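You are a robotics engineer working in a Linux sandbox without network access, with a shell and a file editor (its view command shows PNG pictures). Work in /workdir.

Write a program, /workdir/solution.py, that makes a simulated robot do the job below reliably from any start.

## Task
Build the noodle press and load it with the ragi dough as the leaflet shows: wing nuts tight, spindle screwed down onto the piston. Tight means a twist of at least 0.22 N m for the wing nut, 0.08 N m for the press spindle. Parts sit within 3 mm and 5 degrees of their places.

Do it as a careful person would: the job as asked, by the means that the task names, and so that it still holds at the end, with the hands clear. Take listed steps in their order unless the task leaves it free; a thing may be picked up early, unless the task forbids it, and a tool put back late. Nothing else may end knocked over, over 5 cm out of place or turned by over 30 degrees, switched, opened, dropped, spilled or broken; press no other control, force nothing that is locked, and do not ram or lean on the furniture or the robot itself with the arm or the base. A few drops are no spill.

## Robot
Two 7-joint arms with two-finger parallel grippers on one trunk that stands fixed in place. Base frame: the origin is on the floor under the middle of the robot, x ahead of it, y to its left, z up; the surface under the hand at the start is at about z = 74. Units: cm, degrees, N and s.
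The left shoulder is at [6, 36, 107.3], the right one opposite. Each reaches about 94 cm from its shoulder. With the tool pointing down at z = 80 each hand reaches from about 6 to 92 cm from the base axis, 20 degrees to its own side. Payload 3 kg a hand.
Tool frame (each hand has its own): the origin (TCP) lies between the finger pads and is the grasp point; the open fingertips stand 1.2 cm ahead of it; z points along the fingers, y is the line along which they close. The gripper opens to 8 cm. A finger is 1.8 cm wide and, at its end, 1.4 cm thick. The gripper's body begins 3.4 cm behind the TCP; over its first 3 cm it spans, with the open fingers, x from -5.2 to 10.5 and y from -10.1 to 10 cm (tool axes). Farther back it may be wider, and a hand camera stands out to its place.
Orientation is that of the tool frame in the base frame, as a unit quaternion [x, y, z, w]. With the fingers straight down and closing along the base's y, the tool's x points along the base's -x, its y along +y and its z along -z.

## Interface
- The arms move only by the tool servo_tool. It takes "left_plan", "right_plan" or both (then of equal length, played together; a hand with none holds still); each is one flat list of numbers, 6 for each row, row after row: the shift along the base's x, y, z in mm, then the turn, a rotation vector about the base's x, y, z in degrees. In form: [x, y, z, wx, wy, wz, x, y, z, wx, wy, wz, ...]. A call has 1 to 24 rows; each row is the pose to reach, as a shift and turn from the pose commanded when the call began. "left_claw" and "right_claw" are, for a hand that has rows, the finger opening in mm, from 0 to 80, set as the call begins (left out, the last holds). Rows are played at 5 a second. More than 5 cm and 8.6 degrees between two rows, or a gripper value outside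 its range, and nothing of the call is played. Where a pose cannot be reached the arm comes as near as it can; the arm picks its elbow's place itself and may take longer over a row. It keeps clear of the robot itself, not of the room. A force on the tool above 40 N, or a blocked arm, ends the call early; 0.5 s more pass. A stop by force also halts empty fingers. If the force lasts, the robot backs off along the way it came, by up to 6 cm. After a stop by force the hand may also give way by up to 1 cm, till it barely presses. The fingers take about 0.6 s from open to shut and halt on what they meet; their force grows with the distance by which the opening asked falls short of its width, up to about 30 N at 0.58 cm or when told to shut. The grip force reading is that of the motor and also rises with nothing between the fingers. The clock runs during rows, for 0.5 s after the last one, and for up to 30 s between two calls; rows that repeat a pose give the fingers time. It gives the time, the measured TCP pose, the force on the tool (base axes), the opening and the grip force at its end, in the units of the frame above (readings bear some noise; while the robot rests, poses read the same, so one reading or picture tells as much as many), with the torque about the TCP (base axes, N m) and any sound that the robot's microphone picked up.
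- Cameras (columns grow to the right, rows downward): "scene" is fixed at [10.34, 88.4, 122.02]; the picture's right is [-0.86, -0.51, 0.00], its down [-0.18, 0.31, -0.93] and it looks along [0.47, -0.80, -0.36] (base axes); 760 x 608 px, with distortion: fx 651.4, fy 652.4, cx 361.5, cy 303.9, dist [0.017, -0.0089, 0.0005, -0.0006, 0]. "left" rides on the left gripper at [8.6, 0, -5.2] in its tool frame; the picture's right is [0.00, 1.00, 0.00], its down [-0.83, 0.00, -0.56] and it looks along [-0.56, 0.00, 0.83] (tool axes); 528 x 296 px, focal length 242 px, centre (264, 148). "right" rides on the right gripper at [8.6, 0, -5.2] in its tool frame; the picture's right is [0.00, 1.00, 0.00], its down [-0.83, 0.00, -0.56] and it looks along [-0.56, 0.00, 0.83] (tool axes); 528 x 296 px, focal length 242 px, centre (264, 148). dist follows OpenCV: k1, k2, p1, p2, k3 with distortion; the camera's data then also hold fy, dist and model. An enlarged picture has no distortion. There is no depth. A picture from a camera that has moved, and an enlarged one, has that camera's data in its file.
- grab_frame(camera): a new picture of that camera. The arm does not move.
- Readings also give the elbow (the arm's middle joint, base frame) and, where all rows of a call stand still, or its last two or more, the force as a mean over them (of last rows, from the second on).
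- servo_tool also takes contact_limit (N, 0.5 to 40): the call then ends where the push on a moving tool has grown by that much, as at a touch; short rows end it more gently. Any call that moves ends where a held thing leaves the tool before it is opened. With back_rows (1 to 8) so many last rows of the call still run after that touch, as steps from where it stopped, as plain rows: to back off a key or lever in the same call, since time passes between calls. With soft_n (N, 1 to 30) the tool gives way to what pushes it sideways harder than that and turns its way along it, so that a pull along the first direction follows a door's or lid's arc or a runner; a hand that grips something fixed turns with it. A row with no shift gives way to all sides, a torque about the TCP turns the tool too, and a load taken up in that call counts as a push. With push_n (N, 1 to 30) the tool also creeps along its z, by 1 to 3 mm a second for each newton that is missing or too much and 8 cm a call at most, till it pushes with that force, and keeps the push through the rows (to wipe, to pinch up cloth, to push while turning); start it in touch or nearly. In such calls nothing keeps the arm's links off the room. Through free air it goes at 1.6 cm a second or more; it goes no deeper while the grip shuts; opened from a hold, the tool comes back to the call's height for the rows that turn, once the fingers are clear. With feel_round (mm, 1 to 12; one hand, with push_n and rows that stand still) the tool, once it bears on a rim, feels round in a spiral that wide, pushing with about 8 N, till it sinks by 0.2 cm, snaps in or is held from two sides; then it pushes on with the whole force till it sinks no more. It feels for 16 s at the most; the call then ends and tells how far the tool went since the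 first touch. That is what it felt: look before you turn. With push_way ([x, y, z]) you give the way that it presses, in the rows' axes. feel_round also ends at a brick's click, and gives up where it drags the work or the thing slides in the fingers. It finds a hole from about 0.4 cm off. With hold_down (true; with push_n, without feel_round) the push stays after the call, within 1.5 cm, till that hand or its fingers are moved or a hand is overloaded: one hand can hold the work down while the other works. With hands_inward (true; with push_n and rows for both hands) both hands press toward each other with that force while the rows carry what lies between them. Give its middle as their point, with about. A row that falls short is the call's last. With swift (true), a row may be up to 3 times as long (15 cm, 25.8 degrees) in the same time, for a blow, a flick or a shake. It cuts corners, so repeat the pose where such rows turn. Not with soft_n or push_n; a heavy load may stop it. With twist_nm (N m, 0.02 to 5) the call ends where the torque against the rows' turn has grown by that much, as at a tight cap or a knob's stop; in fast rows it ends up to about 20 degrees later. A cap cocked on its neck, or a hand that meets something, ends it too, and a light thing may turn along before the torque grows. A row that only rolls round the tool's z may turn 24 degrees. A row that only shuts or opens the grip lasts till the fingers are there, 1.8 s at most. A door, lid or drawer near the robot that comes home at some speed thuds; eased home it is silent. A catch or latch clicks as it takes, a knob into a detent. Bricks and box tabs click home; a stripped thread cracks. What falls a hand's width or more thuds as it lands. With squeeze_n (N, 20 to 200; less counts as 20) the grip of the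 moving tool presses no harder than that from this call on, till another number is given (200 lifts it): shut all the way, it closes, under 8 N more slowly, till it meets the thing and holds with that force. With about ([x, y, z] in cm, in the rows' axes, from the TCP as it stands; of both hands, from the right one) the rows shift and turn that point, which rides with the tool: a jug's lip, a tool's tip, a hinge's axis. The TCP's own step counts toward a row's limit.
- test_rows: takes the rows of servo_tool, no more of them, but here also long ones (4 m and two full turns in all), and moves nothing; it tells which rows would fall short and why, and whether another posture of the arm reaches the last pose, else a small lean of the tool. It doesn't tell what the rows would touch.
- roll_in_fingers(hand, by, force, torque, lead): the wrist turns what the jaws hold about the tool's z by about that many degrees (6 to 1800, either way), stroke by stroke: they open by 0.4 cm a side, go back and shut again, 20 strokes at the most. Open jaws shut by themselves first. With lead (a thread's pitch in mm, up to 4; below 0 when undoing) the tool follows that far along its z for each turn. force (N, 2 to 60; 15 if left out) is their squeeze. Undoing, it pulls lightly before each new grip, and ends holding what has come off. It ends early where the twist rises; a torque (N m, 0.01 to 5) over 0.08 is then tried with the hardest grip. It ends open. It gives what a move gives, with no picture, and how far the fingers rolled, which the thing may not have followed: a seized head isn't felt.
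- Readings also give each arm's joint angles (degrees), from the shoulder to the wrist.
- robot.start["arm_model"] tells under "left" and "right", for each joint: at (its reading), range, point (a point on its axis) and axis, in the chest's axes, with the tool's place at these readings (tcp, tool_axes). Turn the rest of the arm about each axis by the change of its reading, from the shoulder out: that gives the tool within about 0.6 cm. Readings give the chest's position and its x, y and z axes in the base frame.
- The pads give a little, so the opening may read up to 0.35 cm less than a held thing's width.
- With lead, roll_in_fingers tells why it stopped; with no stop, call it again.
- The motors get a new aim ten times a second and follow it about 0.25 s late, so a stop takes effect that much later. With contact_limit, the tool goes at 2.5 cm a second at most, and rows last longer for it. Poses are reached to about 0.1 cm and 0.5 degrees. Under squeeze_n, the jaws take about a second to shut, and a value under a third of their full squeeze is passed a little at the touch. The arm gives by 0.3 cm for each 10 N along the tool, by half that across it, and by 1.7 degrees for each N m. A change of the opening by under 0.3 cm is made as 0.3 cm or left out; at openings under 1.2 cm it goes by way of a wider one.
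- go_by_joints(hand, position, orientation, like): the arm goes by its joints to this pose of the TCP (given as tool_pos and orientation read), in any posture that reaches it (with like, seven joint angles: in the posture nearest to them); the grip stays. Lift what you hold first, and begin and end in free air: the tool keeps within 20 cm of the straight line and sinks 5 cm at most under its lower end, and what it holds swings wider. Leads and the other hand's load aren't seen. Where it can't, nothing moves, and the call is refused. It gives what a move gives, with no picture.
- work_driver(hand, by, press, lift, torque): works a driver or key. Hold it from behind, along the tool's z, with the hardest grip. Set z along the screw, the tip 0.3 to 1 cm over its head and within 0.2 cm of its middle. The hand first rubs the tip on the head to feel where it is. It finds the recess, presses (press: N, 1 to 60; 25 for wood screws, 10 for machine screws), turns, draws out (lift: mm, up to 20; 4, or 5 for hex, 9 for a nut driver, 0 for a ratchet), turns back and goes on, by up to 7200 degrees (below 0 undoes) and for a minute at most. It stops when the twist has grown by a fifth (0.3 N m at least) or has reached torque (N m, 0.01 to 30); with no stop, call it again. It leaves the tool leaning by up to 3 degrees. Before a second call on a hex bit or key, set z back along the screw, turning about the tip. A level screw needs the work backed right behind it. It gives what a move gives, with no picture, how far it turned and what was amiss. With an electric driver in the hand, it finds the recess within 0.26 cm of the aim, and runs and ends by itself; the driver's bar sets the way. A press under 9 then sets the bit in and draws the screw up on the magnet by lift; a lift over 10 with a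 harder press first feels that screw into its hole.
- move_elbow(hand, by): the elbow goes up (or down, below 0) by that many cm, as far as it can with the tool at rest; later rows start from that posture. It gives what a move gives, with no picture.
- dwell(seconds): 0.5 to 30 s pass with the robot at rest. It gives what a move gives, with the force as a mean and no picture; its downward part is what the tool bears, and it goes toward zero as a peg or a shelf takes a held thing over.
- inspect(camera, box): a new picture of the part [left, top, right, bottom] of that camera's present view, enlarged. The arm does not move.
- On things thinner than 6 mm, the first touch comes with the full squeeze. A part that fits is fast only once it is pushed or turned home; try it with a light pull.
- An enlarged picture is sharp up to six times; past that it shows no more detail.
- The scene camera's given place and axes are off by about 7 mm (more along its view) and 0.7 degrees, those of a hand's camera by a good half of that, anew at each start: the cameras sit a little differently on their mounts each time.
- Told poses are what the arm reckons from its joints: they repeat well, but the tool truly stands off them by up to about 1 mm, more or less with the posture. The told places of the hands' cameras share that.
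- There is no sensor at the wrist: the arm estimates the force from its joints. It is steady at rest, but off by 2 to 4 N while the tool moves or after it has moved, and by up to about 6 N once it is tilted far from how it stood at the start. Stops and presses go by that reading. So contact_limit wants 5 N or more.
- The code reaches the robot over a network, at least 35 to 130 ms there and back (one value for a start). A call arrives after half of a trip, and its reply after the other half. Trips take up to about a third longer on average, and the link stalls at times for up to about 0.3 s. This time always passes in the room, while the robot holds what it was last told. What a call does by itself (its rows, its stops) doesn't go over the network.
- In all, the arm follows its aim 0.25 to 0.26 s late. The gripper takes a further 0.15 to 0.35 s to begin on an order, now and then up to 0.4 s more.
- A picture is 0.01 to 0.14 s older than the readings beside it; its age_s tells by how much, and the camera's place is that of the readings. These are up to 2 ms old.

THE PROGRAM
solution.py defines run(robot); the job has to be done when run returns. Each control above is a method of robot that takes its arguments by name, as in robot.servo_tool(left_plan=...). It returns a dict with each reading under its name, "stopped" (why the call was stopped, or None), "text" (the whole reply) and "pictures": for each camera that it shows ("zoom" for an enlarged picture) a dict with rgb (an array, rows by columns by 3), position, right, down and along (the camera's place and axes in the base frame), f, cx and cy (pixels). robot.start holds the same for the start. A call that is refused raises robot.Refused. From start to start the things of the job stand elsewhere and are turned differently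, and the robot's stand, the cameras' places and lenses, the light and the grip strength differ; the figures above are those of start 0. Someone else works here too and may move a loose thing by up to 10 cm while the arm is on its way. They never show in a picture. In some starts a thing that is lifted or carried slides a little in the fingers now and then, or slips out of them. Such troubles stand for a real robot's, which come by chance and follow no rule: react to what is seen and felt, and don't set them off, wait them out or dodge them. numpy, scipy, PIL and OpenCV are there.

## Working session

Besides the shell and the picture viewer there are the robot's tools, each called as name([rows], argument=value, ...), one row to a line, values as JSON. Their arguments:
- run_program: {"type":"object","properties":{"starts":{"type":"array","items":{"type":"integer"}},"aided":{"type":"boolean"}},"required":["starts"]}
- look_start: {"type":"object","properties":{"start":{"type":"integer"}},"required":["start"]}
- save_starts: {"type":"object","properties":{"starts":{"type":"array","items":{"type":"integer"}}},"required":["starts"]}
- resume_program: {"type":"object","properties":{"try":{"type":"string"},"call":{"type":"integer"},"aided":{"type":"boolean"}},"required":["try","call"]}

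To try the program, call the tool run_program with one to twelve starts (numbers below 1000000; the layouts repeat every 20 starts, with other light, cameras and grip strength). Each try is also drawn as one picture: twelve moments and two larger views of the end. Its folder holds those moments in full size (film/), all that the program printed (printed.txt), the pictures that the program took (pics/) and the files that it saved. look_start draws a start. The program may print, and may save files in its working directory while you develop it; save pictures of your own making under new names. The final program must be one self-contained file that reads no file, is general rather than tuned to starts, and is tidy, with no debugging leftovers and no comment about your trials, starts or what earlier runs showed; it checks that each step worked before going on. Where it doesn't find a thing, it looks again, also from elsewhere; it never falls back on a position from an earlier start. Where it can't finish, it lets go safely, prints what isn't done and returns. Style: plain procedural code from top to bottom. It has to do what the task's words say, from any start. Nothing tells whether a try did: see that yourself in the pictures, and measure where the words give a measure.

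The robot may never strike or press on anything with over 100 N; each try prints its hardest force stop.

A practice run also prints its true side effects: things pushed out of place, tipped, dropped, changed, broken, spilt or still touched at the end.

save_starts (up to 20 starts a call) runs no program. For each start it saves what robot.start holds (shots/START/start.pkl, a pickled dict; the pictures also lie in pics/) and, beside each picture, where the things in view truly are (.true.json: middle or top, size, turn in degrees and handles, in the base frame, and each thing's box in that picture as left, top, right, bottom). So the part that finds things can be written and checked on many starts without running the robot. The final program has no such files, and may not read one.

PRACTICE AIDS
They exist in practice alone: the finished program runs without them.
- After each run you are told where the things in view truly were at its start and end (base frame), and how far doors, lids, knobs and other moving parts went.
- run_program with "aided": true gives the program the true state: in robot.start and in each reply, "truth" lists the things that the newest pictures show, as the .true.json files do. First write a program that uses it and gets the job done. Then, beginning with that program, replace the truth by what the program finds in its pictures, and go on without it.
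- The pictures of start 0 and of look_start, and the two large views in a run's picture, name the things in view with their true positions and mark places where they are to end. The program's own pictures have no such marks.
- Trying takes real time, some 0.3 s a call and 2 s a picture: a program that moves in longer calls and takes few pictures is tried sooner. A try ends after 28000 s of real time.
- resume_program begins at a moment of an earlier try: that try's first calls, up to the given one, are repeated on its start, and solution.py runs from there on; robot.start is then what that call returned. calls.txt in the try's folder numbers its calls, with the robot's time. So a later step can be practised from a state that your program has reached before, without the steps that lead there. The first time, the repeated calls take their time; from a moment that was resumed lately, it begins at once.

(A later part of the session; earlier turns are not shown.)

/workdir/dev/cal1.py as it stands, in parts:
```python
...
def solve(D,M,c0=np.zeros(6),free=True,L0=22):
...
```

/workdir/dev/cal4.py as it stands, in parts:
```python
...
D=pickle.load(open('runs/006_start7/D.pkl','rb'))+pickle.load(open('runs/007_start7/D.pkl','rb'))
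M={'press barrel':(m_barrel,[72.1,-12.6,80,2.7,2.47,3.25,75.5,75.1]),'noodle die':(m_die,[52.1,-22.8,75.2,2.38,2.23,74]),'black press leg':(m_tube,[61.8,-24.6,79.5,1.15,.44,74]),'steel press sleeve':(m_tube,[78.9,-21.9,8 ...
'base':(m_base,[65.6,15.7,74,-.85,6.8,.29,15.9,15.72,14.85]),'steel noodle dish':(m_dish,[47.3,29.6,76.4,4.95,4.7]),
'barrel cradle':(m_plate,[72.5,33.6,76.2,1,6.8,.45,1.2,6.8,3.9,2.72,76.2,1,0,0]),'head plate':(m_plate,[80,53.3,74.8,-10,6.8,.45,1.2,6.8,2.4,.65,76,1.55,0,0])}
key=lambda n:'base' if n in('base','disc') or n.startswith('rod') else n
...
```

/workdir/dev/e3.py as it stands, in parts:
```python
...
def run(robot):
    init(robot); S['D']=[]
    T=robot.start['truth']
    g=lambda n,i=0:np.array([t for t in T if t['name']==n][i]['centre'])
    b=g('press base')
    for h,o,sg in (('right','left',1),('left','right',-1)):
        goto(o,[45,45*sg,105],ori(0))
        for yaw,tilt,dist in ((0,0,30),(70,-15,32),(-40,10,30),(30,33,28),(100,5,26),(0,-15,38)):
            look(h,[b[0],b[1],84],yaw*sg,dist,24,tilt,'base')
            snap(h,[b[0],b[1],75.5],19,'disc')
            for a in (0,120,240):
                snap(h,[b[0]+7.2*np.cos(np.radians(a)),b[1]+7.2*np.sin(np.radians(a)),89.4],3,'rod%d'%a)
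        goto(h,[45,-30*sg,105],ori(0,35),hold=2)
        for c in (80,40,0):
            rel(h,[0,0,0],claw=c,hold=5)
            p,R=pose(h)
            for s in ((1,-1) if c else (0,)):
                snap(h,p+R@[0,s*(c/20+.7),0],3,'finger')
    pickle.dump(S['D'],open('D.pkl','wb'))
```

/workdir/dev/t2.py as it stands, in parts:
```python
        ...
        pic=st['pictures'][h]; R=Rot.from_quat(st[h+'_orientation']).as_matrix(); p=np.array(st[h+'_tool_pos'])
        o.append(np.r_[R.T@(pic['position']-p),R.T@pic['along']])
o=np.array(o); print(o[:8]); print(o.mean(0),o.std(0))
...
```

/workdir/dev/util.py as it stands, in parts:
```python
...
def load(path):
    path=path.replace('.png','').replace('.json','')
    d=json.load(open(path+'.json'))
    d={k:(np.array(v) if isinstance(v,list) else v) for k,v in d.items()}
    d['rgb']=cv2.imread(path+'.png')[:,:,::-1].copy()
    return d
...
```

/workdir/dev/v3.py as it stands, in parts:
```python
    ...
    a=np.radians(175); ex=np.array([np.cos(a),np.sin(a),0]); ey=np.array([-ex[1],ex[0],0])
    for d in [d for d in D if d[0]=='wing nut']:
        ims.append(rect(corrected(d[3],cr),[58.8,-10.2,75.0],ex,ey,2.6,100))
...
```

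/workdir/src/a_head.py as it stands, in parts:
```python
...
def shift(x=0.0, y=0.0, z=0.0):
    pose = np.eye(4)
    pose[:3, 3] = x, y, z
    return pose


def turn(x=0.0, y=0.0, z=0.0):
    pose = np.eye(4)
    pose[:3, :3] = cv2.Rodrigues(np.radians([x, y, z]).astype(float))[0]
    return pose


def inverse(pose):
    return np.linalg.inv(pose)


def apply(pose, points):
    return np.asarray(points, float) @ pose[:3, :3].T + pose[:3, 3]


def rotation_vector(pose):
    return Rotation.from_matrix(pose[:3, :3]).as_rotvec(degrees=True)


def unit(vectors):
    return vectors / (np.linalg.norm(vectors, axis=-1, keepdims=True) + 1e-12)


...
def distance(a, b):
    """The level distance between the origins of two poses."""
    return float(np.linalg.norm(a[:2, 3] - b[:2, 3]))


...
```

View /tmp/m1.png

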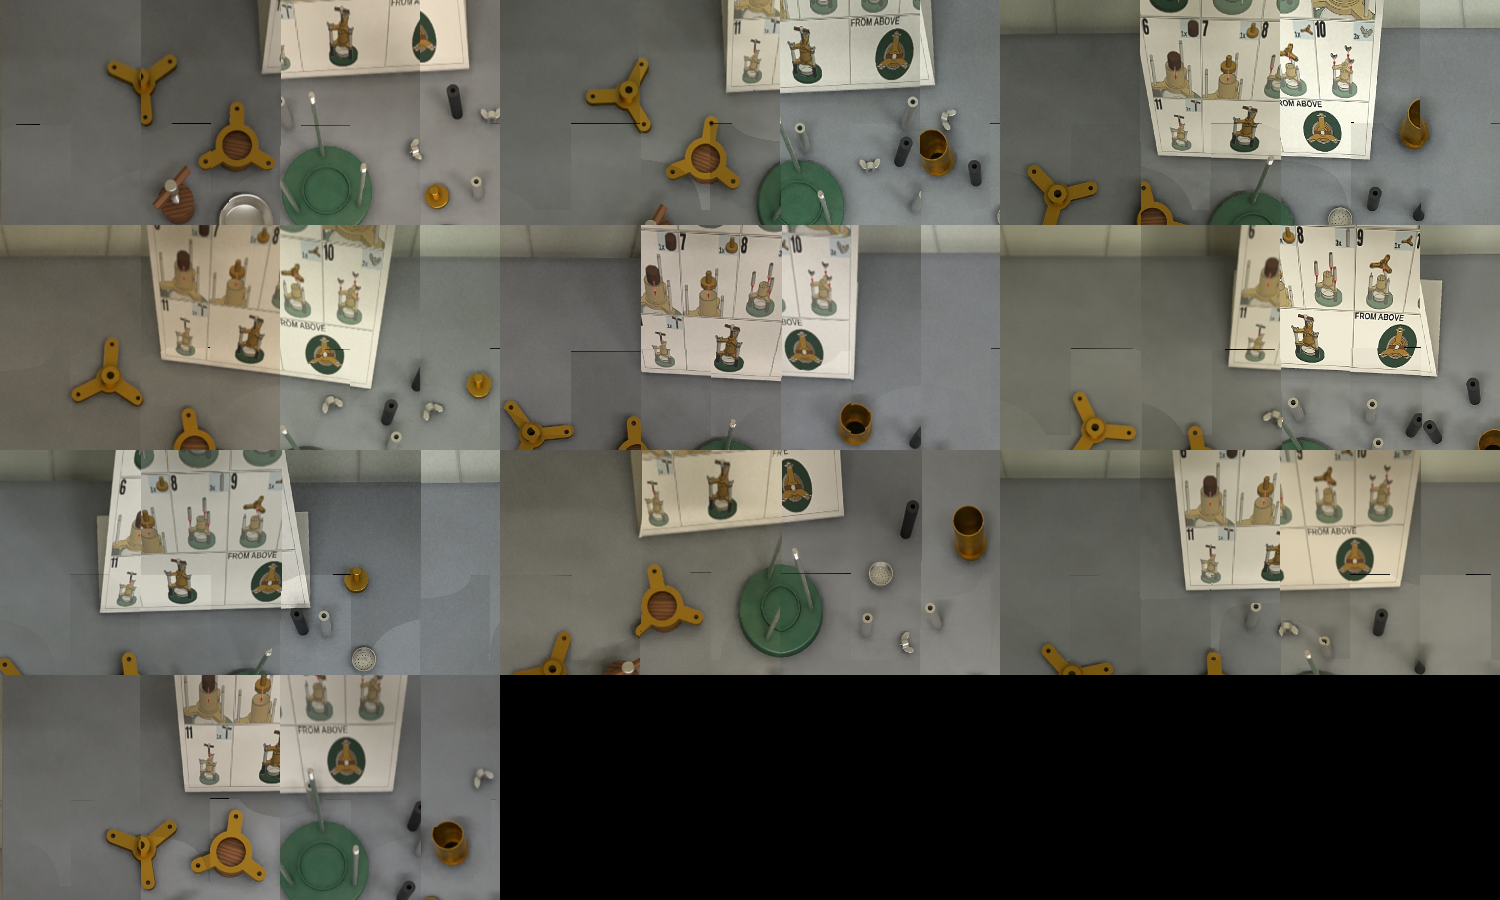

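```bash
cd /workdir && cat > src/b_shapes.py <<'EOF'
# ---------------------------------------------------------------- shapes

def slab(outline, bottom, top, flare=1.0, holes=(), at=np.eye(4), creases=True, spacing=0.15):
    """A convex solid over an anticlockwise outline: its face planes and points along its edges.

    Each edge point carries its direction and the normals of the two faces that meet there.
    Holes are (x, y, radius) and count only as edges on the two end faces.
    """
    outline = np.asarray(outline, float)
    low = np.c_[outline, np.full(len(outline), bottom)]
    high = np.c_[outline * flare, np.full(len(outline), top)]
    walls = unit(np.cross(np.roll(low, -1, 0) - low, high - low))
    up = np.array([0.0, 0, 1])
    edges = []

    def add(a, b, face, other, crease):
        count = max(1, int(round(np.linalg.norm(b - a) / spacing)))
        for part in (np.arange(count) + 0.5) / count:
            edges.append(np.r_[a + (b - a) * part, unit(b - a), face, other, crease])

    for i, wall in enumerate(walls):
        j = (i + 1) % len(walls)
        add(low[i], low[j], -up, wall, creases)
        add(high[i], high[j], up, wall, creases)
        add(low[j], high[j], wall, walls[j], False)
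    for x, y, radius in holes:
        rim = circle(radius * 1.002, x, y)
        for height, face in ((bottom, -up), (top, up)):
            for a, b in zip(rim, np.roll(rim, -1, 0)):
                add(np.r_[a, height], np.r_[b, height], face, face, True)
    edges = np.array(edges)
    edges[:, :3] = apply(at, edges[:, :3])
    for column in (3, 6, 9):
        edges[:, column:column + 3] = edges[:, column:column + 3] @ at[:3, :3].T
    planes = np.vstack([np.c_[walls, -(walls * low).sum(1)], [0, 0, 1, -top], [0, 0, -1, bottom]])
    return {"edges": edges, "planes": planes @ inverse(at), "corners": apply(at, np.vstack([low, high]))}


def circle(radius, x=0.0, y=0.0):
    angles = np.linspace(0, 2 * np.pi, int(np.clip(radius * 30, 36, 96)), endpoint=False)
    return np.c_[x + radius * np.cos(angles), y + radius * np.sin(angles)]


def drum(radius, bottom, top, hole=0.0, **more):
    return slab(circle(radius), bottom, top, holes=[(0, 0, hole)] if hole else (), **more)


def box(xs, ys, zs, **more):
    return slab([(xs[0], ys[0]), (xs[1], ys[0]), (xs[1], ys[1]), (xs[0], ys[1])], *zs, **more)


def gap_to(solid, points):
    """How far the points lie outside a solid; below zero inside."""
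    return (points @ solid["planes"][:, :3].T + solid["planes"][:, 3]).max(1)


def shape(*solids):
    """Joins solids, leaving out the edges that lie in or on another one of them."""
    edges = []
    for solid in solids:
        own = solid["edges"]
        inward = own[:, :3] - 0.03 * own[:, 6:9] + 0.03 * own[:, 9:12]
        keep = np.ones(len(own), bool)
        for other in solids:
            if other is not solid:
                keep &= gap_to(other, inward) > 0
        edges.append(own[keep])
    corners = np.vstack([solid["corners"] for solid in solids])
    middle = (corners.min(0) + corners.max(0)) / 2
    return {"solids": solids, "edges": np.vstack(edges), "middle": middle,
            "radius": float(np.linalg.norm(corners - middle, axis=1).max())}


def three_arms(inner):
    angles = np.linspace(-np.pi / 2, np.pi / 2, 25)
    tip = np.c_[ROD_CIRCLE + 1.3 * np.cos(angles), 1.3 * np.sin(angles)]
    outline = np.vstack([[inner, -1.3], tip, [inner, 1.3]])
    return [slab(outline, 0, PLATE, holes=[(ROD_CIRCLE, 0, 0.44)], at=turn(z=a)) for a in (0, 120, 240)]


ROD_CIRCLE = 6.8
ROD_TOP = 15.95
BASE_TOP = 1.6
LEG = 5.5
SLEEVE = 6.2
PLATE = 0.8
FLANGE = 1.2
SPINDLE_BAR = 8.1
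RODS = [turn(z=a) @ shift(ROD_CIRCLE) for a in (0, 120, 240)]
WING = [(0.6, 0.35), (0.9, 0.35), (1.42, 0.48), (1.98, 1.3), (2.07, 1.55), (1.97, 2.05), (1.68, 2.19),
        (1.18, 1.97), (0.6, 0.96)]

SHAPES = {
    "base": shape(drum(8.8, 0, 1.4, creases=False), drum(8.8, 1.4, BASE_TOP, flare=0.98, creases=False),
                  drum(4.46, BASE_TOP, 2.0, hole=4.1),
                  *[drum(0.4, BASE_TOP, ROD_TOP - 0.17, at=rod, creases=False, spacing=0.3) for rod in RODS],
                  *[drum(0.4, ROD_TOP - 0.17, ROD_TOP, flare=0.74, at=rod) for rod in RODS]),
    "leg": shape(drum(1.15, 0, LEG, hole=0.44)),
    "dish": shape(drum(4.0, 0, 2.37, flare=1.245, hole=4.68)),
    "cradle": shape(drum(4.0, 0, PLATE, hole=2.81), *three_arms(3.5)),
    "barrel": shape(drum(2.68, 0, 6.0, hole=2.45), drum(3.22, FLANGE, 1.55)),
    "die": shape(drum(2.35, 0, 1.2, hole=2.2)),
    "dough": shape(drum(1.92, 0, 3.0, creases=False)),
    "piston": shape(drum(2.33, 0, 0.95), drum(0.78, 0.95, 3.2)),
    "sleeve": shape(drum(0.9, 0, SLEEVE, hole=0.44)),
    "head plate": shape(drum(2.6, 0, PLATE), drum(1.7, PLATE, 2.0, hole=0.73), *three_arms(2.0)),
    "wing nut": shape(drum(0.88, 0, 1.12, hole=0.4),
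                      *[slab(WING, -0.15, 0.15, at=turn(z=a) @ turn(x=90)) for a in (0, 180)]),
    "spindle": shape(drum(0.66, 0, 7.1, creases=False), drum(0.95, 7.1, 9.1),
                     drum(0.68, -4.1, 4.1, at=shift(z=SPINDLE_BAR) @ turn(y=90))),
    "saucer": shape(drum(2.6, 0, 0.7, flare=1.62)),
    "pad": shape(drum(3.9, 0, 1.4)),
    "block": shape(drum(3.1, 0, 3.8)),
    "leaflet": shape(box((0, 0.3), (-21, 21), (0, 29.7), at=shift(z=0.2) @ turn(y=35), spacing=0.6)),
}


EOF
cat > src/c_fit.py <<'EOF'
# ---------------------------------------------------------------- fitting shapes to pictures

def prepared(raw, hand):
    """A picture with its camera's told pose and a smoothed, logarithmic copy to look for edges in."""
    told = shift(*raw["position"])
    told[:3, :3] = Rotation.from_matrix(np.array([raw["right"], raw["down"], raw["along"]]).T).as_matrix()
    smooth = cv2.GaussianBlur(np.log(raw["rgb"].astype(np.float32) + 25), (0, 0), 1.0)
    grain = float(np.median(np.linalg.norm(smooth[:, 2:] - smooth[:, :-2], axis=2))) / 2
    return {"hand": hand, "told": told, "rgb": raw["rgb"], "smooth": smooth, "faint": max(0.008, 3 * grain),
            "f": raw["f"], "centre": np.array([raw["cx"], raw["cy"]]), "blockers": []}


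def camera(picture):
    return picture["told"] @ state["mount"][picture["hand"]]


def project(picture, points):
    """The pixels and depths of points."""
    local = apply(inverse(camera(picture)), points)
    depth = np.maximum(local[..., 2:], 0.5)
    return picture["centre"] + picture["f"] * local[..., :2] / depth, depth[..., 0]


def in_frame(picture, pixels, border=3):
    height, width = picture["rgb"].shape[:2]
    return ((pixels > border) & (pixels < [width - border, height - border])).all(-1)


def sample(image, pixels):
    pixels = (pixels - 0.5).astype(np.float32)
    return cv2.remap(image, pixels[..., 0], pixels[..., 1], cv2.INTER_LINEAR, borderMode=cv2.BORDER_REPLICATE)


def hidden(form, pose, eye, points, shrink):
    """Which of the points a shape hides from the eye."""
    eye, points = apply(inverse(pose), eye), apply(inverse(pose), points)
    rays = unit(points - eye)
    offset = form["middle"] - eye
    near = np.flatnonzero(offset @ offset - (rays @ offset) ** 2 < (form["radius"] + 0.3) ** 2)
    result = np.zeros(len(points), bool)
    for solid in form["solids"] if len(near) else ():
        planes = solid["planes"]
        start = planes[:, :3] @ eye + planes[:, 3] + shrink
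        end = points[near] @ planes[:, :3].T + planes[:, 3] + shrink
        crossing = start / np.where(np.abs(start - end) < 1e-9, 1e-9, start - end)
        enters = np.where(start > 0, np.where(end > 0, 2.0, crossing), 0.0).max(1)
        leaves = np.where((start <= 0) & (end > 0), crossing, 1.0).min(1)
        result[near[enters < leaves]] = True
    return result


def outline_of(form, eye):
    """The edge points of a shape that show from an eye, given in the shape's own frame."""
    edges = form["edges"]
    toward = eye - edges[:, :3]
    first, second = (edges[:, 6:9] * toward).sum(1) > 0, (edges[:, 9:12] * toward).sum(1) > 0
    edges = edges[(first != second) | (first & second & (edges[:, 12] > 0))]
    return edges[~hidden(form, np.eye(4), eye, edges[:, :3], 0.025)]


def visible_edges(picture, form, pose, blockers=()):
    """The edge points of a shape that a picture can show, and their directions, in the base frame."""
    eye = camera(picture)[:3, 3]
    edges = outline_of(form, apply(inverse(pose), eye))
    points, directions = apply(pose, edges[:, :3]), edges[:, 3:6] @ pose[:3, :3].T
    keep = in_frame(picture, project(picture, points)[0])
    for other, other_pose in [*picture["blockers"], *blockers]:
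        if keep.any():
            keep[keep] = ~hidden(other, other_pose, eye, points[keep], 0.025)
    return points[keep], directions[keep]


def edge_normals(picture, points, directions):
    pixels, depth = project(picture, points)
    along = unit(project(picture, points + 0.01 * directions)[0] - pixels)
    return pixels, depth, along, np.c_[-along[:, 1], along[:, 0]]


def match_edges(picture, points, directions, reach):
    """Looks across each expected edge for a real one, no farther than reach.

    Gives for each point the way across the edge in space, how far the real edge lies that way,
    whether there is one, and the size of a pixel there.
    """
    pixels, depth, along, across = edge_normals(picture, points, directions)
    pixel = depth / picture["f"]
    span = max(2.5, reach / np.median(pixel))
    steps = np.arange(-span - 1, span + 1.01, 0.5)
    lines = pixels[:, None] + across[:, None] * steps[:, None]
    before, middle, after = (sample(picture["smooth"], lines + k * along[:, None]) for k in (-1.5, 0, 1.5))
    profile = (before + middle + after) / 3
    slope = np.linalg.norm(profile[:, 2:] - profile[:, :-2], axis=2)
    drift = np.linalg.norm(after - before, axis=2)[:, 2:-2] / 3
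    strength, steps = slope[:, 1:-1], steps[2:-2]
    peaks = (strength >= slope[:, 2:]) & (strength > slope[:, :-2]) & (strength > picture["faint"])
    peaks &= drift < 0.5 * strength
    merit = np.where(peaks, np.sqrt(np.minimum(strength, 0.1)) * np.exp(-(steps / span) ** 2), 0)
    best, rows = merit.argmax(1), np.arange(len(points))
    a, b, c = (slope[rows, best + k] for k in range(3))
    offset = steps[best] + np.clip(0.25 * (a - c) / np.minimum(a - 2 * b + c, -1e-9), -0.25, 0.25)
    ray = (pixels - picture["centre"]) / picture["f"]
    way = np.c_[across, -(across * ray).sum(1)] @ camera(picture)[:3, :3].T
    return way, offset * pixel, merit.max(1) > 0, pixel


def edge_equations(picture, form, pose, reach, blockers=()):
    """Weighted equations way * movement = offset for the edge points of a shape in one picture."""
    points, directions = visible_edges(picture, form, pose, blockers)
    if len(points) < 8:
        return np.zeros((0, 3)), np.zeros((0, 3)), np.zeros(0), np.zeros(0), np.zeros(0, bool)
    way, offset, found, pixel = match_edges(picture, points, directions, reach)
    noise = 0.015 + 0.4 * pixel
    weight = found / (1 + (offset / np.maximum(0.4 * reach, noise)) ** 2) ** 2 / noise ** 2
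    return points, way, offset, weight * min(1.0, 40 / len(points)), found & (np.abs(offset) < 0.04 + pixel)


def rigid_rows(points, way, frame):
    """How a small shift and turn (in degrees) of a frame moves points along their ways."""
    axes = frame[:3, :3]
    return np.c_[way @ axes, np.radians(np.cross(points - frame[:3, 3], way) @ axes)]


def moved(pose, frame, step):
    return frame @ shift(*step[:3]) @ turn(*step[3:]) @ inverse(frame) @ pose


def fit(pictures, form, guess, freedom, reach=0.4, frame=None, blockers=()):
    """Fits a shape to pictures. Gives its pose and the share of its edges that were matched.

    Freedom is how far the guess may be off along and about the axes of the frame.
    """
    frame = shift(*guess[:3, 3]) if frame is None else frame
    prior = np.diag(1 / np.square(freedom))
    total, matched = np.zeros(6), []
    for share in (1, 1, 0.6, 0.6, 0.35, 0.2, 0.1):
        pose = moved(guess, frame, total)
        normal, pull, matched = prior.copy(), -prior @ total, []
        for picture in pictures:
            points, way, offset, weight, good = edge_equations(picture, form, pose, reach * share, blockers)
            rows = rigid_rows(points, way, frame @ shift(*total[:3]))
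            normal += rows.T @ (rows * weight[:, None])
            pull += rows.T @ (offset * weight)
            matched.extend(good)
        if len(matched) < 20:
            return guess, 0.0
        total += np.linalg.solve(normal, pull)
    return moved(guess, frame, total), float(np.mean(matched))


def slid(picture, form, pose, reach, blockers=()):
    """The pose, shifted level by up to reach to where the picture's edges match the shape's best."""
    points, directions = visible_edges(picture, form, pose, blockers)
    if len(points) < 20:
        return pose
    thinned = slice(None, None, 1 + len(points) // 200)
    points, directions = points[thinned], directions[thinned]
    _, depth, _, across = edge_normals(picture, points, directions)
    step = max(reach / 14, float(np.median(depth)) / picture["f"])
    line = np.arange(-reach, reach + step / 2, step)
    shifts = np.array([(x, y, 0) for x in line for y in line])
    pixels = project(picture, points + shifts[:, None])[0]
    width = max(1.0, 0.7 * step * picture["f"] / float(np.median(depth)))
    smooth = cv2.GaussianBlur(picture["smooth"], (0, 0), 0.5 * width)
    contrast = np.linalg.norm(sample(smooth, pixels + width * across) - sample(smooth, pixels - width * across), axis=2)
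    return shift(*shifts[(contrast / (contrast + 0.08)).mean(1).argmax()]) @ pose


EOF
cat > dev/lib.py <<'EOF'
import sys,glob,pickle,json,time
import numpy as np
np.set_printoptions(precision=3,suppress=True,linewidth=200)
for _f in sorted(glob.glob('/workdir/src/*.py')): exec(compile(open(_f).read(),_f,'exec'))
state['mount']={h:np.eye(4) for h in HANDS}; state['table']=74.0; state['things']=[]
def overlay(pic,form,pose,blockers=(),scale=1,im=None,col=None):
    if im is None: im=cv2.resize(pic['rgb'][:,:,::-1],None,fx=scale,fy=scale,interpolation=cv2.INTER_CUBIC).copy()
    P,_,_,_,good=edge_equations(pic,form,pose,0.05,blockers)
    for u,g in zip(project(pic,P)[0],good):
        cv2.circle(im,(int((u[0]*scale-.5)*16),int((u[1]*scale-.5)*16)),10,col or ((0,255,0) if g else (0,0,255)),-1,cv2.LINE_AA,4)
    return im
def mosaic(ims,cols,out='/tmp/m1.png',size=None):
    if size is None: size=(max(i.shape[1] for i in ims),max(i.shape[0] for i in ims))
    t=[]
    for i in ims:
        s=min(size[0]/i.shape[1],size[1]/i.shape[0])
        j=cv2.resize(i,None,fx=s,fy=s,interpolation=cv2.INTER_AREA if s<1 else cv2.INTER_CUBIC) if s!=1 else i
        c=np.zeros((size[1],size[0],3),np.uint8); c[:min(j.shape[0],size[1]),:min(j.shape[1],size[0])]=j[:size[1],:size[0]]; t.append(c)
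    while len(t)%cols: t.append(np.zeros_like(t[0]))
    cv2.imwrite(out,np.vstack([np.hstack(t[i:i+cols]) for i in range(0,len(t),cols)]))
def desc(p): return '%6.2f %6.2f %6.2f rv %s'%(*p[:3,3],np.round(rotation_vector(p),2))
NAMES={'press base':'base','steel noodle dish':'dish','barrel cradle':'cradle','head plate':'head plate','press barrel':'barrel','noodle die':'die','ragi dough':'dough','brass piston':'piston','black press leg':'leg','steel press sleeve':'sleeve','wing nut':'wing nut'}
EOF
cat > dev/t3.py <<'EOF'
exec(open('dev/lib.py').read())
D=pickle.load(open('runs/006_start7/D.pkl','rb'))
state['mount']['right']=shift(-.49,-.07,-.1)@turn(-.04,-.11,.07)
state['mount']['left']=shift(.305,.043,-.497)@turn(-.03,-.12,-.18)
P=[prepared(d[3],d[1]) for d in D]
G=[('barrel',0,3,shift(72.1,-12.6,74)),('die',3,6,shift(52.1,-22.8,74)),('dough',6,9,shift(49.8,-2.7,74.4)),('piston',9,12,shift(69.8,-.5,74)),('leg',12,15,shift(61.8,-24.6,74)),('sleeve',15,18,shift(78.9,-21.9,74)),
('wing nut',18,21,None),('base',21,25,shift(65.6,15.7,74)),('dish',25,28,shift(47.3,29.6,74)),('cradle',28,31,shift(70.86,33.64,75.4)),('head plate',31,34,shift(78.29,53.66,74)@turn(z=-9.8)),('spindle',34,38,None)]
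ims=[]
for n,a,b,g in G:
    t=time.time()
    if n=='wing nut': gs=[shift(58.8,-10.2,74.87)@turn(z=y)@turn(x=90)@shift(z=-1.1) for y in range(0,360,15)]
    elif n=='spindle': gs=[shift(59.75,49.5,74)@turn(z=y) for y in range(0,180,10)]
    else: gs=[g]
    p,q=max((fit(P[a:b],SHAPES[n],g,[1,1,.3,.3,.3,10]) for g in gs),key=lambda r:r[1])
    print(n,desc(p),round(q,2),round((time.time()-t)/len(gs),3),[round(x['faint'],3) for x in P[a:b]])
    ims+=[overlay(x,SHAPES[n],p) for x in P[a:a+2]]
mosaic(ims,4,size=(500,280))
EOF
OMP_NUM_THREADS=1 python dev/t3.py
```

```text
barrel  72.06 -12.60  74.17 rv [ 0.61 -0.29 -1.74] 0.79 0.051 [0.013, 0.014, 0.011]
die  52.04 -22.76  74.13 rv [-0.05  0.01  0.05] 0.98 0.031 [0.01, 0.009, 0.01]
dough  49.73  -2.71  74.40 rv [-0.04 -0.03 -4.31] 0.86 0.017 [0.011, 0.012, 0.01]
piston  69.69  -0.41  74.17 rv [ 0.09  0.26 -1.48] 0.97 0.032 [0.01, 0.011, 0.011]
leg  61.80 -24.53  74.13 rv [-0.17  0.4  -8.81] 0.98 0.024 [0.009, 0.009, 0.009]
sleeve  78.89 -21.87  74.17 rv [ 0.11  0.02 -4.42] 0.97 0.027 [0.009, 0.01, 0.008]
wing nut  58.62 -11.23  74.97 rv [  6.15 124.48 124.41] 0.92 0.032 [0.009, 0.008, 0.008]
base  65.49  15.74  74.19 rv [ 0.11  0.17 -0.92] 0.84 0.442 [0.018, 0.022, 0.022, 0.022]
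dish  47.26  29.64  73.95 rv [-0.01 -0.16 -0.51] 0.92 0.051 [0.01, 0.011, 0.012]
cradle  70.89  33.67  75.33 rv [-0.05 -0.1   0.05] 0.78 0.073 [0.013, 0.013, 0.015]
head plate  78.30  53.67  73.99 rv [-0.02  0.25 -9.79] 0.97 0.079 [0.009, 0.009, 0.008]
spindle  59.72  49.59  74.21 rv [ 0.03  0.15 96.84] 0.59 0.048 [0.009, 0.01, 0.01, 0.014]
```

View /tmp/m1.png

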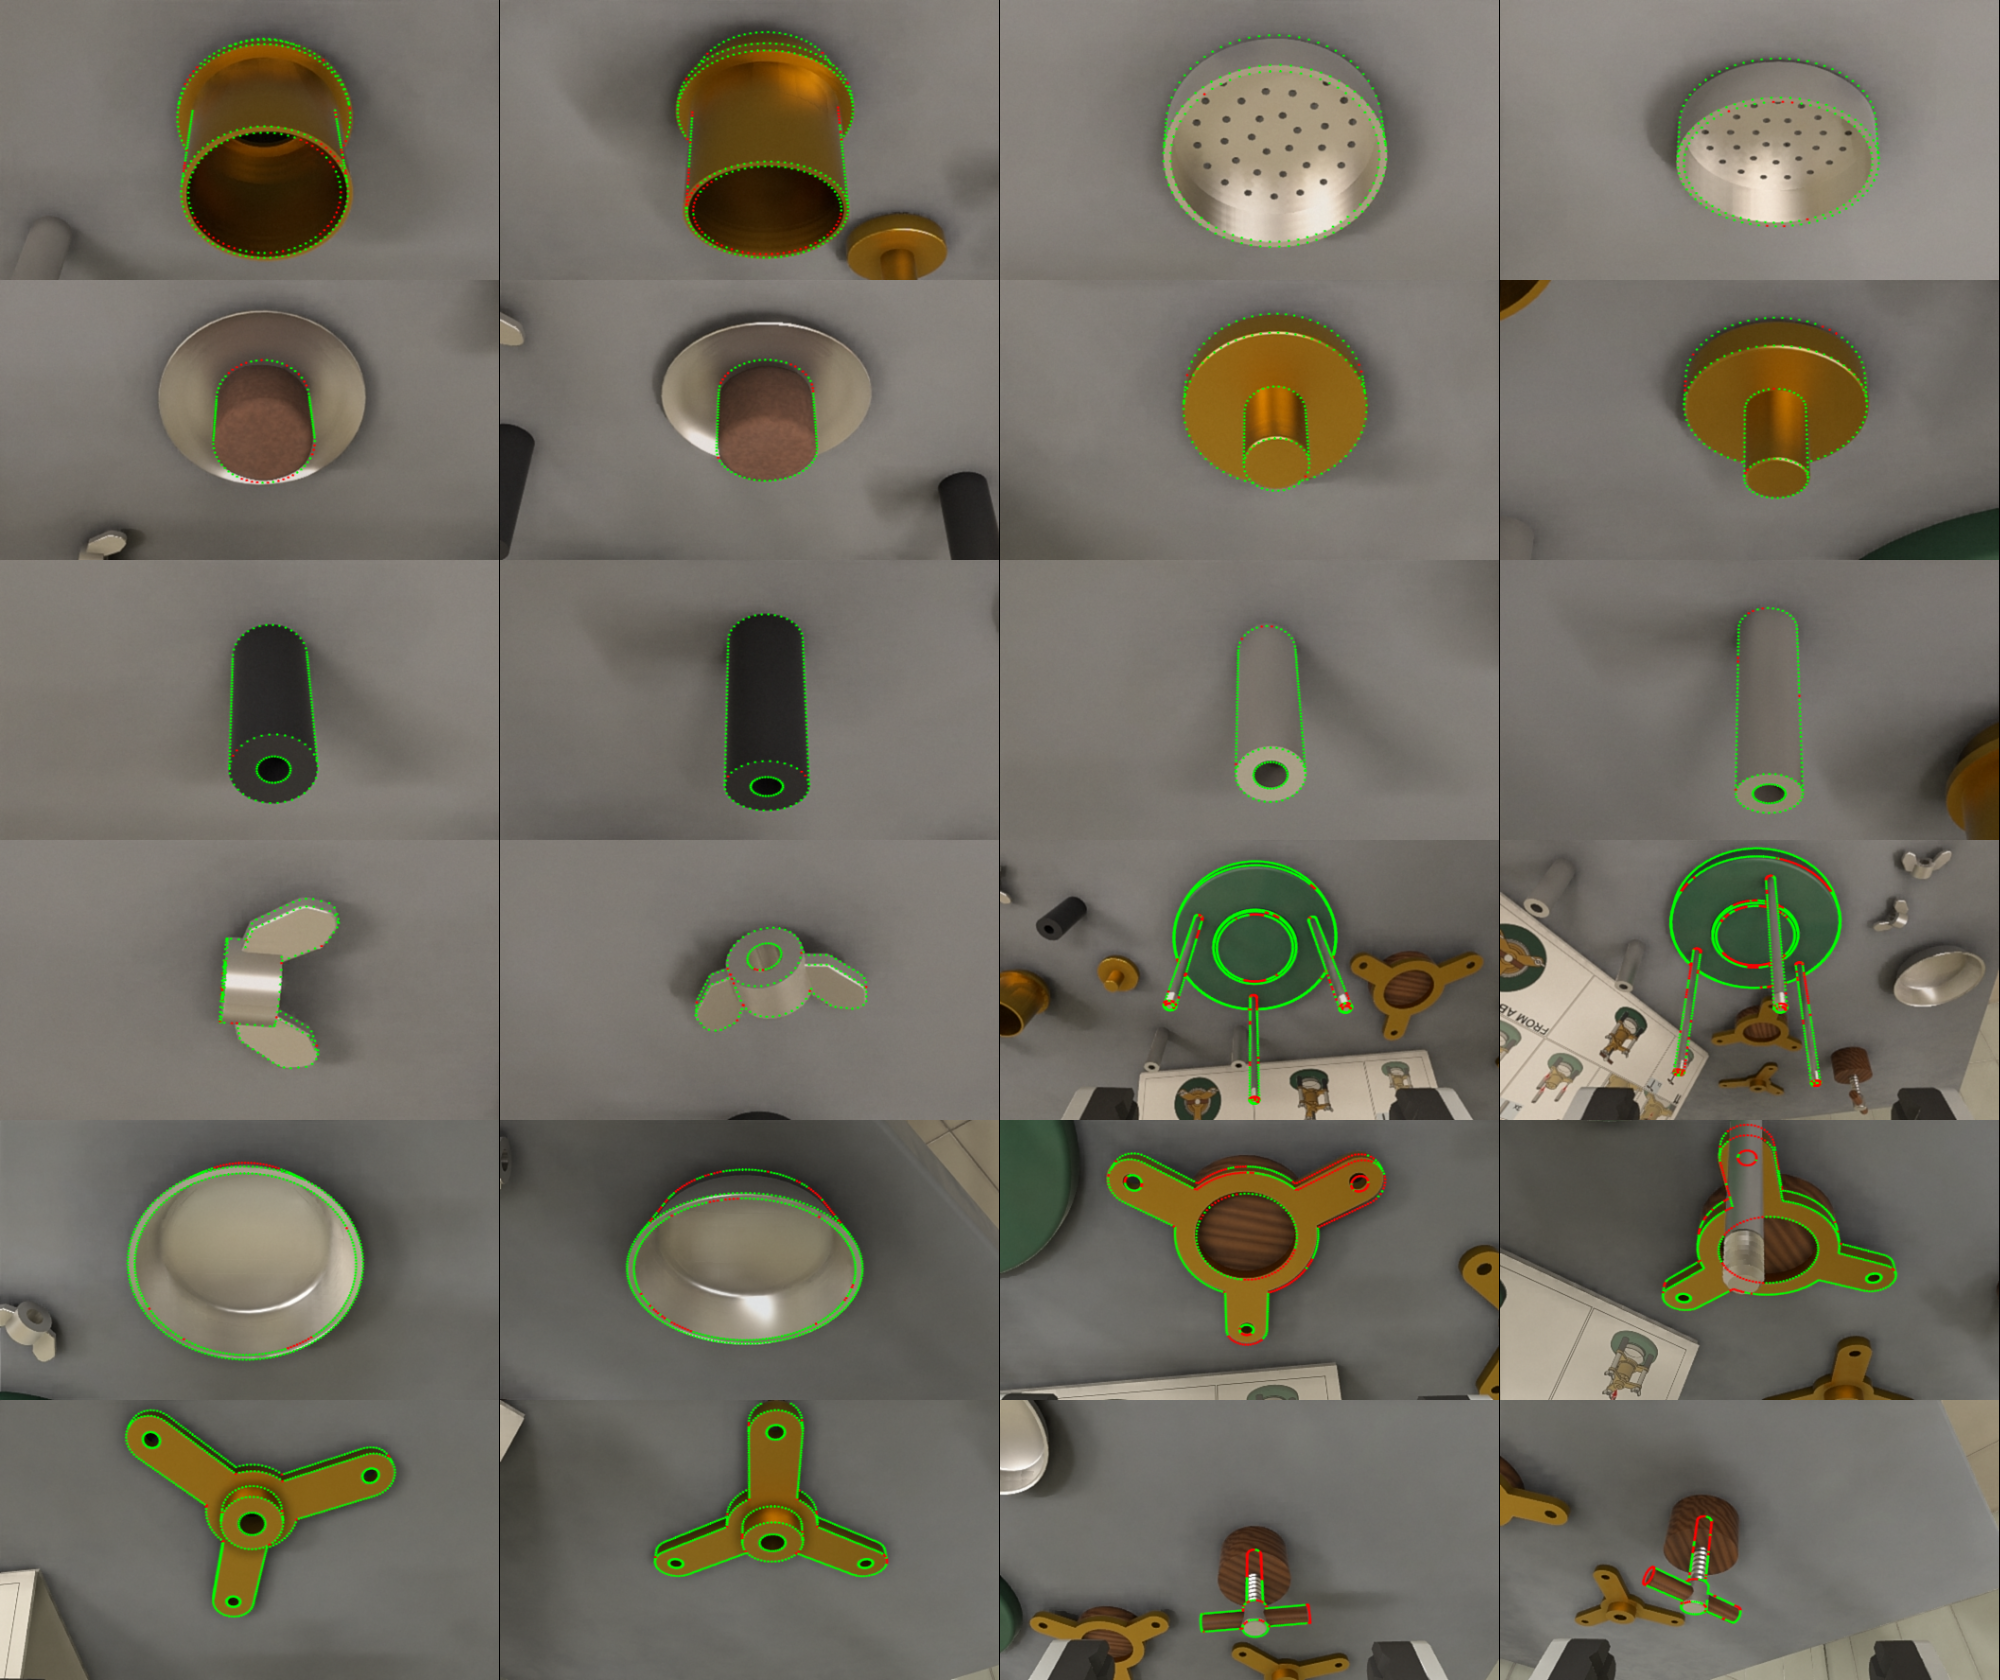

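```bash
cd /workdir && cat > src/d_find.py <<'EOF'
# ---------------------------------------------------------------- finding things on the table

def lying(radius, length):
    return shift(z=radius) @ turn(y=90) @ shift(z=-length / 2)


# The ways in which each thing can rest: its pose over a point of the table, the height of its
# plainest edges, and the turn after which it looks the same again (0 if it is round).
RESTS = {
    "leaflet": [(np.eye(4), 0.3, 360)],
    "base": [(np.eye(4), 1.4, 120)],
    "cradle": [(shift(z=1.4), 2.2, 120), (np.eye(4), PLATE, 120)],
    "head plate": [(np.eye(4), PLATE, 120)],
    "dish": [(np.eye(4), 2.37, 0)],
    "spindle": [(np.eye(4), SPINDLE_BAR, 180)],
    "barrel": [(np.eye(4), 6.0, 0)],
    "dough": [(shift(z=0.4), 3.3, 0)],
    "piston": [(np.eye(4), 0.9, 0)],
    "die": [(np.eye(4), 1.2, 0)],
    "leg": [(np.eye(4), LEG, 0), (lying(1.15, LEG), 1.15, 180)],
    "sleeve": [(np.eye(4), SLEEVE, 0), (lying(0.9, SLEEVE), 0.9, 180)],
    "wing nut": [(lying(0.86, 2.2) @ turn(z=90), 1.0, 360), (np.eye(4), 1.3, 180)],
}
COUNTS = {"leg": 3, "sleeve": 3, "wing nut": 3}
COLOURS = {"leaflet": "pale", "base": "green", "cradle": "brass", "head plate": "brass", "dish": "steel",
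           "spindle": "brown", "barrel": "brass", "dough": "brown", "piston": "brass", "die": "steel",
           "leg": "black", "sleeve": "steel", "wing nut": "steel"}


def colour_of(picture, form, pose):
    """Warmth, greenness and lightness just inside a shape's edges, against the picture as a whole."""
    edges = outline_of(form, apply(inverse(pose), camera(picture)[:3, 3]))
    edges = edges[(edges[:, 6:9] != edges[:, 9:12]).any(1)]
    pixels = project(picture, apply(pose, edges[:, :3] - 0.12 * (edges[:, 6:9] + edges[:, 9:12])))[0]
    pixels = pixels[in_frame(picture, pixels)]
    if len(pixels) < 5:
        return np.zeros(3)
    inside = sample(picture["smooth"], pixels[None])[0]
    around = picture["smooth"][::8, ::8].reshape(-1, 3)
    around = around[np.ptp(around, axis=1) <= max(0.25, np.percentile(np.ptp(around, axis=1), 10))]
    mix = np.array([[1, 0, -1], [-1, 1, 0], [1 / 3, 1 / 3, 1 / 3]]).T
    return np.median(inside @ mix, axis=0) - np.median(around @ mix, axis=0)


def has_colour(picture, kind, pose):
    warm, green, light = colour_of(picture, SHAPES[kind], pose)
    return {"green": green > 0.12, "brass": warm > 0.5, "brown": 0.15 < warm < 0.8 and green < -0.08,
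            "black": light < -0.25 and abs(warm) < 0.3, "pale": light > 0.1 and warm < 0.5,
            "steel": warm < 0.4 and abs(green) < 0.15 and light > -0.3}[COLOURS[kind]]


def edge_map(picture, height, area, cell):
    """The edge directions of a picture laid onto a level plane, as doubled angles."""
    xs, ys = np.arange(area[0], area[1], cell), np.arange(area[2], area[3], cell)
    pixels = project(picture, np.stack(np.broadcast_arrays(xs[:, None], ys[None], height), -1))[0]
    flat = cv2.GaussianBlur(sample(picture["smooth"], pixels), (0, 0), 0.8)
    dx, dy = cv2.Sobel(flat, -1, 0, 1) / 8, cv2.Sobel(flat, -1, 1, 0) / 8
    cosine, sine = (dx * dx - dy * dy).sum(2), 2 * (dx * dy).sum(2)
    power = np.hypot(cosine, sine) + 1e-9
    scale = in_frame(picture, pixels) / (power + 0.03 * np.sqrt(power))
    return (cosine * scale).astype(np.float32), (sine * scale).astype(np.float32)


def stencil(form, pose, level, cell):
    """The doubled angles of a shape's edges near one height, as seen from straight above."""
    edges = outline_of(form, apply(inverse(pose), [0, 0, 200.0]))
    points, directions = apply(pose, edges[:, :3]), edges[:, 3:6] @ pose[:3, :3].T
    keep = (np.abs(points[:, 2] - level) < 0.95) & (np.abs(directions[:, 2]) < 0.7)
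    cells = np.round(points[keep, :2] / cell).astype(int)
    angles = 2 * np.arctan2(directions[keep, 0], -directions[keep, 1])
    half = np.abs(cells).max()
    layers = np.zeros((2, 2 * half + 1, 2 * half + 1), np.float32)
    for layer, values in zip(layers, (np.cos(angles), np.sin(angles))):
        np.add.at(layer, tuple((cells + half).T), values / len(cells))
    return layers


def covered_area(picture, height, limits):
    eye = camera(picture)
    size = np.array(picture["rgb"].shape[1::-1])
    rays = np.c_[(np.array([[0, 0], [0, 1], [1, 0], [1, 1]]) * size - picture["centre"]) / picture["f"], np.ones(4)]
    rays = rays @ eye[:3, :3].T
    corners = eye[:3, 3] + rays * ((height - eye[2, 3]) / np.minimum(rays[:, 2], -0.2))[:, None]
    low, high = np.maximum(corners.min(0)[:2], limits[::2]), np.minimum(corners.max(0)[:2], limits[1::2])
    return low[0], high[0], low[1], high[1]


def candidates(picture, kind, rest, limits):
    """Poses at which a thing's plainest edges would explain edges of the picture, with their scores."""
    resting, level, period = rest
    form = SHAPES[kind]
    cell = 0.12 if form["radius"] < 4.5 else 0.2 if form["radius"] < 20 else 0.35
    area = covered_area(picture, state["table"] + level, limits)
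    if min(area[1] - area[0], area[3] - area[2]) < 2:
        return []
    maps = edge_map(picture, state["table"] + level, area, cell)
    yaws = np.arange(0, period, 100 * cell / form["radius"] * 1.8) if period and kind != "base" else [0.0]
    if kind == "leaflet":
        yaws = np.arange(-30, 30.1, 1.5)
    best, best_yaw = np.full(maps[0].shape, -1.0), np.zeros(maps[0].shape)
    for yaw in yaws:
        layers = stencil(form, turn(z=yaw) @ resting, level, cell)
        score = sum(cv2.filter2D(a, -1, b, borderType=cv2.BORDER_CONSTANT) for a, b in zip(maps, layers))
        best_yaw[score > best] = yaw
        best = np.maximum(best, score)
    window = np.ones((2 * int(1.0 / cell) + 1,) * 2, np.uint8)
    peaks = np.argwhere((best >= cv2.dilate(best, window)) & (best > 0.18))
    found = []
    for i, j in sorted(peaks, key=lambda peak: -best[tuple(peak)])[:12]:
        pose = shift(area[0] + i * cell, area[2] + j * cell, state["table"]) @ turn(z=best_yaw[i, j]) @ resting
        if has_colour(picture, kind, pose):
            found.append((float(best[i, j]), pose))
    return found


EOF
cat > dev/t4.py <<'EOF'
exec(open('dev/lib.py').read())
for s in map(int,sys.argv[1:]):
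    D=pickle.load(open(f'runs/008_start{s}/D.pkl','rb'))
    P=[prepared(d[1],d[0]) for d in D]
    T=json.load(open(f'shots/{s}/pics/000_scene.true.json'))['things']
    print('== start',s)
    for kind,rests in RESTS.items():
        for rest in rests:
            t=time.time()
            C=[(sc,p,i) for i,pic in enumerate(P) for sc,p in candidates(pic,kind,rest,(15,100,-55,85))]
            C.sort(key=lambda c:-c[0]); K=[]
            for c in C:
                if all(distance(c[1],k[1])>2 for k in K): K.append(c)
            o=''
            for sc,p,i in K[:COUNTS.get(kind,1)+2]:
                d=min([np.hypot(*(np.array(x['centre'][:2])-apply(p,SHAPES[kind]['middle'])[:2])) for x in T if NAMES[x['name']]==kind]+[99])
                o+=' | %.2f%s %s'%(sc,'*' if d<2.5 else ' ',' '.join('%.2f'%v for v in colour_of(P[i],SHAPES[kind],p)))
            print('%-10s %.1fs'%(kind,time.time()-t),o)
EOF
OMP_NUM_THREADS=1 python dev/t4.py 0 9
```

```text
== start 0
leaflet    2.1s  | 0.91  0.08 -0.03 0.10 | 0.71  0.06 -0.02 0.18 | 0.69  0.06 -0.02 0.26
base       0.8s  | 0.60* -0.06 0.21 -0.36
cradle     3.0s  | 0.81* 0.93 -0.23 -0.22
cradle     3.1s  | 0.70* 1.02 -0.24 -0.22 | 0.54  0.56 -0.16 -0.23
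head plate 3.3s  | 0.80* 0.86 -0.21 -0.31 | 0.48  0.90 -0.25 -0.28 | 0.22  0.64 -0.21 -0.43
dish       0.4s  | 0.68* 0.10 -0.03 0.17 | 0.56  -0.01 0.00 0.00 | 0.47  -0.00 -0.00 -0.15
spindle    2.6s  | 0.54  0.46 -0.26 -0.19 | 0.51  0.77 -0.24 -0.23 | 0.51  0.35 -0.12 -0.42
barrel     0.6s  | 0.86* 0.92 -0.26 -0.65 | 0.84  0.90 -0.26 -0.27 | 0.82  0.95 -0.26 -0.46
dough      0.5s  | 0.76  0.56 -0.20 -1.03 | 0.72* 0.29 -0.17 -0.32 | 0.48  0.66 -0.30 -0.48
piston     0.7s  | 0.87* 1.03 -0.25 -0.40 | 0.64  0.87 -0.30 -0.92 | 0.59  0.61 -0.30 -0.46
die        0.6s  | 0.69* 0.11 -0.04 -0.05 | 0.61  0.06 -0.03 0.39 | 0.56  0.08 -0.03 -0.17
leg        0.5s  | 0.80* -0.02 0.00 -0.57 | 0.77* 0.01 -0.00 -0.77 | 0.76* -0.01 0.00 -0.71 | 0.71  0.14 -0.05 -0.32 | 0.52  0.04 -0.02 -0.53
leg        5.2s  | 0.83* -0.00 -0.00 -0.77 | 0.82* -0.01 0.00 -0.79 | 0.79* -0.02 0.00 -0.73 | 0.69  -0.02 0.12 -0.27 | 0.67  0.07 -0.01 -0.29
sleeve     0.5s  | 0.84* 0.02 -0.01 -0.05 | 0.84* 0.02 -0.02 -0.05 | 0.80* 0.08 -0.03 0.09 | 0.70  0.32 -0.10 -0.21 | 0.68  0.00 -0.00 -0.12
sleeve     5.1s  | 0.61  0.15 -0.04 -0.11 | 0.58  0.09 -0.03 -0.05 | 0.55  0.11 -0.04 0.12 | 0.54  0.06 -0.03 0.37 | 0.54  0.08 -0.03 0.10
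wing nut   6.9s  | 0.66  0.06 -0.02 0.10 | 0.64* 0.08 -0.03 0.09 | 0.55* 0.00 -0.00 -0.23 | 0.50* 0.09 -0.02 0.10 | 0.49  0.15 -0.05 -0.04
wing nut   3.7s  | 0.56  0.07 -0.02 -0.04 | 0.55  0.06 -0.02 0.02 | 0.53  0.03 -0.01 0.06 | 0.51  0.02 -0.01 0.01 | 0.48  0.07 -0.03 0.60
== start 9
leaflet    2.2s  | 0.90  0.06 -0.03 0.29 | 0.87  0.07 -0.03 0.24 | 0.84  -0.00 -0.00 0.13
base       0.4s  | 0.45* -0.04 0.16 -0.43
cradle     2.9s  | 0.84* 0.90 -0.24 -0.33 | 0.19  0.70 -0.20 -0.33
cradle     3.0s  | 0.74* 1.01 -0.25 -0.34
head plate 3.3s  | 0.82  0.93 -0.24 -0.33 | 0.52  0.86 -0.25 -0.36
dish       0.4s  | 0.75* 0.08 -0.03 0.08 | 0.60  -0.01 0.00 -0.02 | 0.48  0.07 -0.03 0.43
spindle    2.5s  | 0.54  0.39 -0.21 -0.27
barrel     0.7s  | 0.90* 0.85 -0.26 -0.58 | 0.84  0.84 -0.26 -0.57
dough      0.5s  | 0.75  0.57 -0.21 -1.10 | 0.69* 0.28 -0.17 -0.31 | 0.55  0.29 -0.11 0.03
piston     0.6s  | 0.86* 0.93 -0.24 -0.38 | 0.69  1.10 -0.25 -0.49 | 0.54  0.77 -0.24 -0.53
die        0.5s  | 0.64* 0.09 -0.04 -0.05 | 0.63  0.16 -0.08 -0.30 | 0.56  0.08 -0.03 0.03
leg        0.5s  | 0.79* -0.01 -0.00 -0.60 | 0.77* -0.02 -0.00 -0.68 | 0.76* 0.00 -0.01 -0.60 | 0.74  0.16 -0.06 -0.32 | 0.72  0.25 -0.08 -0.32
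leg        5.0s  | 0.80* -0.02 0.00 -0.65 | 0.71* -0.02 0.00 -0.62 | 0.59* -0.02 0.00 -0.42 | 0.57* 0.00 -0.00 -0.41 | 0.56* -0.00 0.00 -0.44
sleeve     0.5s  | 0.87* 0.02 -0.01 0.00 | 0.85* 0.02 -0.01 -0.08 | 0.83* 0.08 -0.03 -0.09 | 0.60  0.10 -0.04 -0.16 | 0.57  0.10 -0.04 0.13
sleeve     5.5s  | 0.62  0.08 -0.04 0.33 | 0.61  0.07 -0.03 0.52 | 0.58  0.06 0.02 -0.22 | 0.57  0.40 -0.14 -0.25 | 0.57  0.08 0.00 -0.23
wing nut   6.8s  | 0.72* 0.08 -0.04 0.15 | 0.69* 0.11 -0.04 0.07 | 0.66  0.10 -0.03 0.08 | 0.60  0.10 -0.04 0.17 | 0.53  0.06 -0.01 0.12
wing nut   3.6s  | 0.60  0.09 -0.03 -0.07 | 0.59  0.06 -0.02 0.07 | 0.57  0.10 -0.02 0.14 | 0.56  0.08 -0.02 -0.01 | 0.54  0.05 -0.02 -0.07
```

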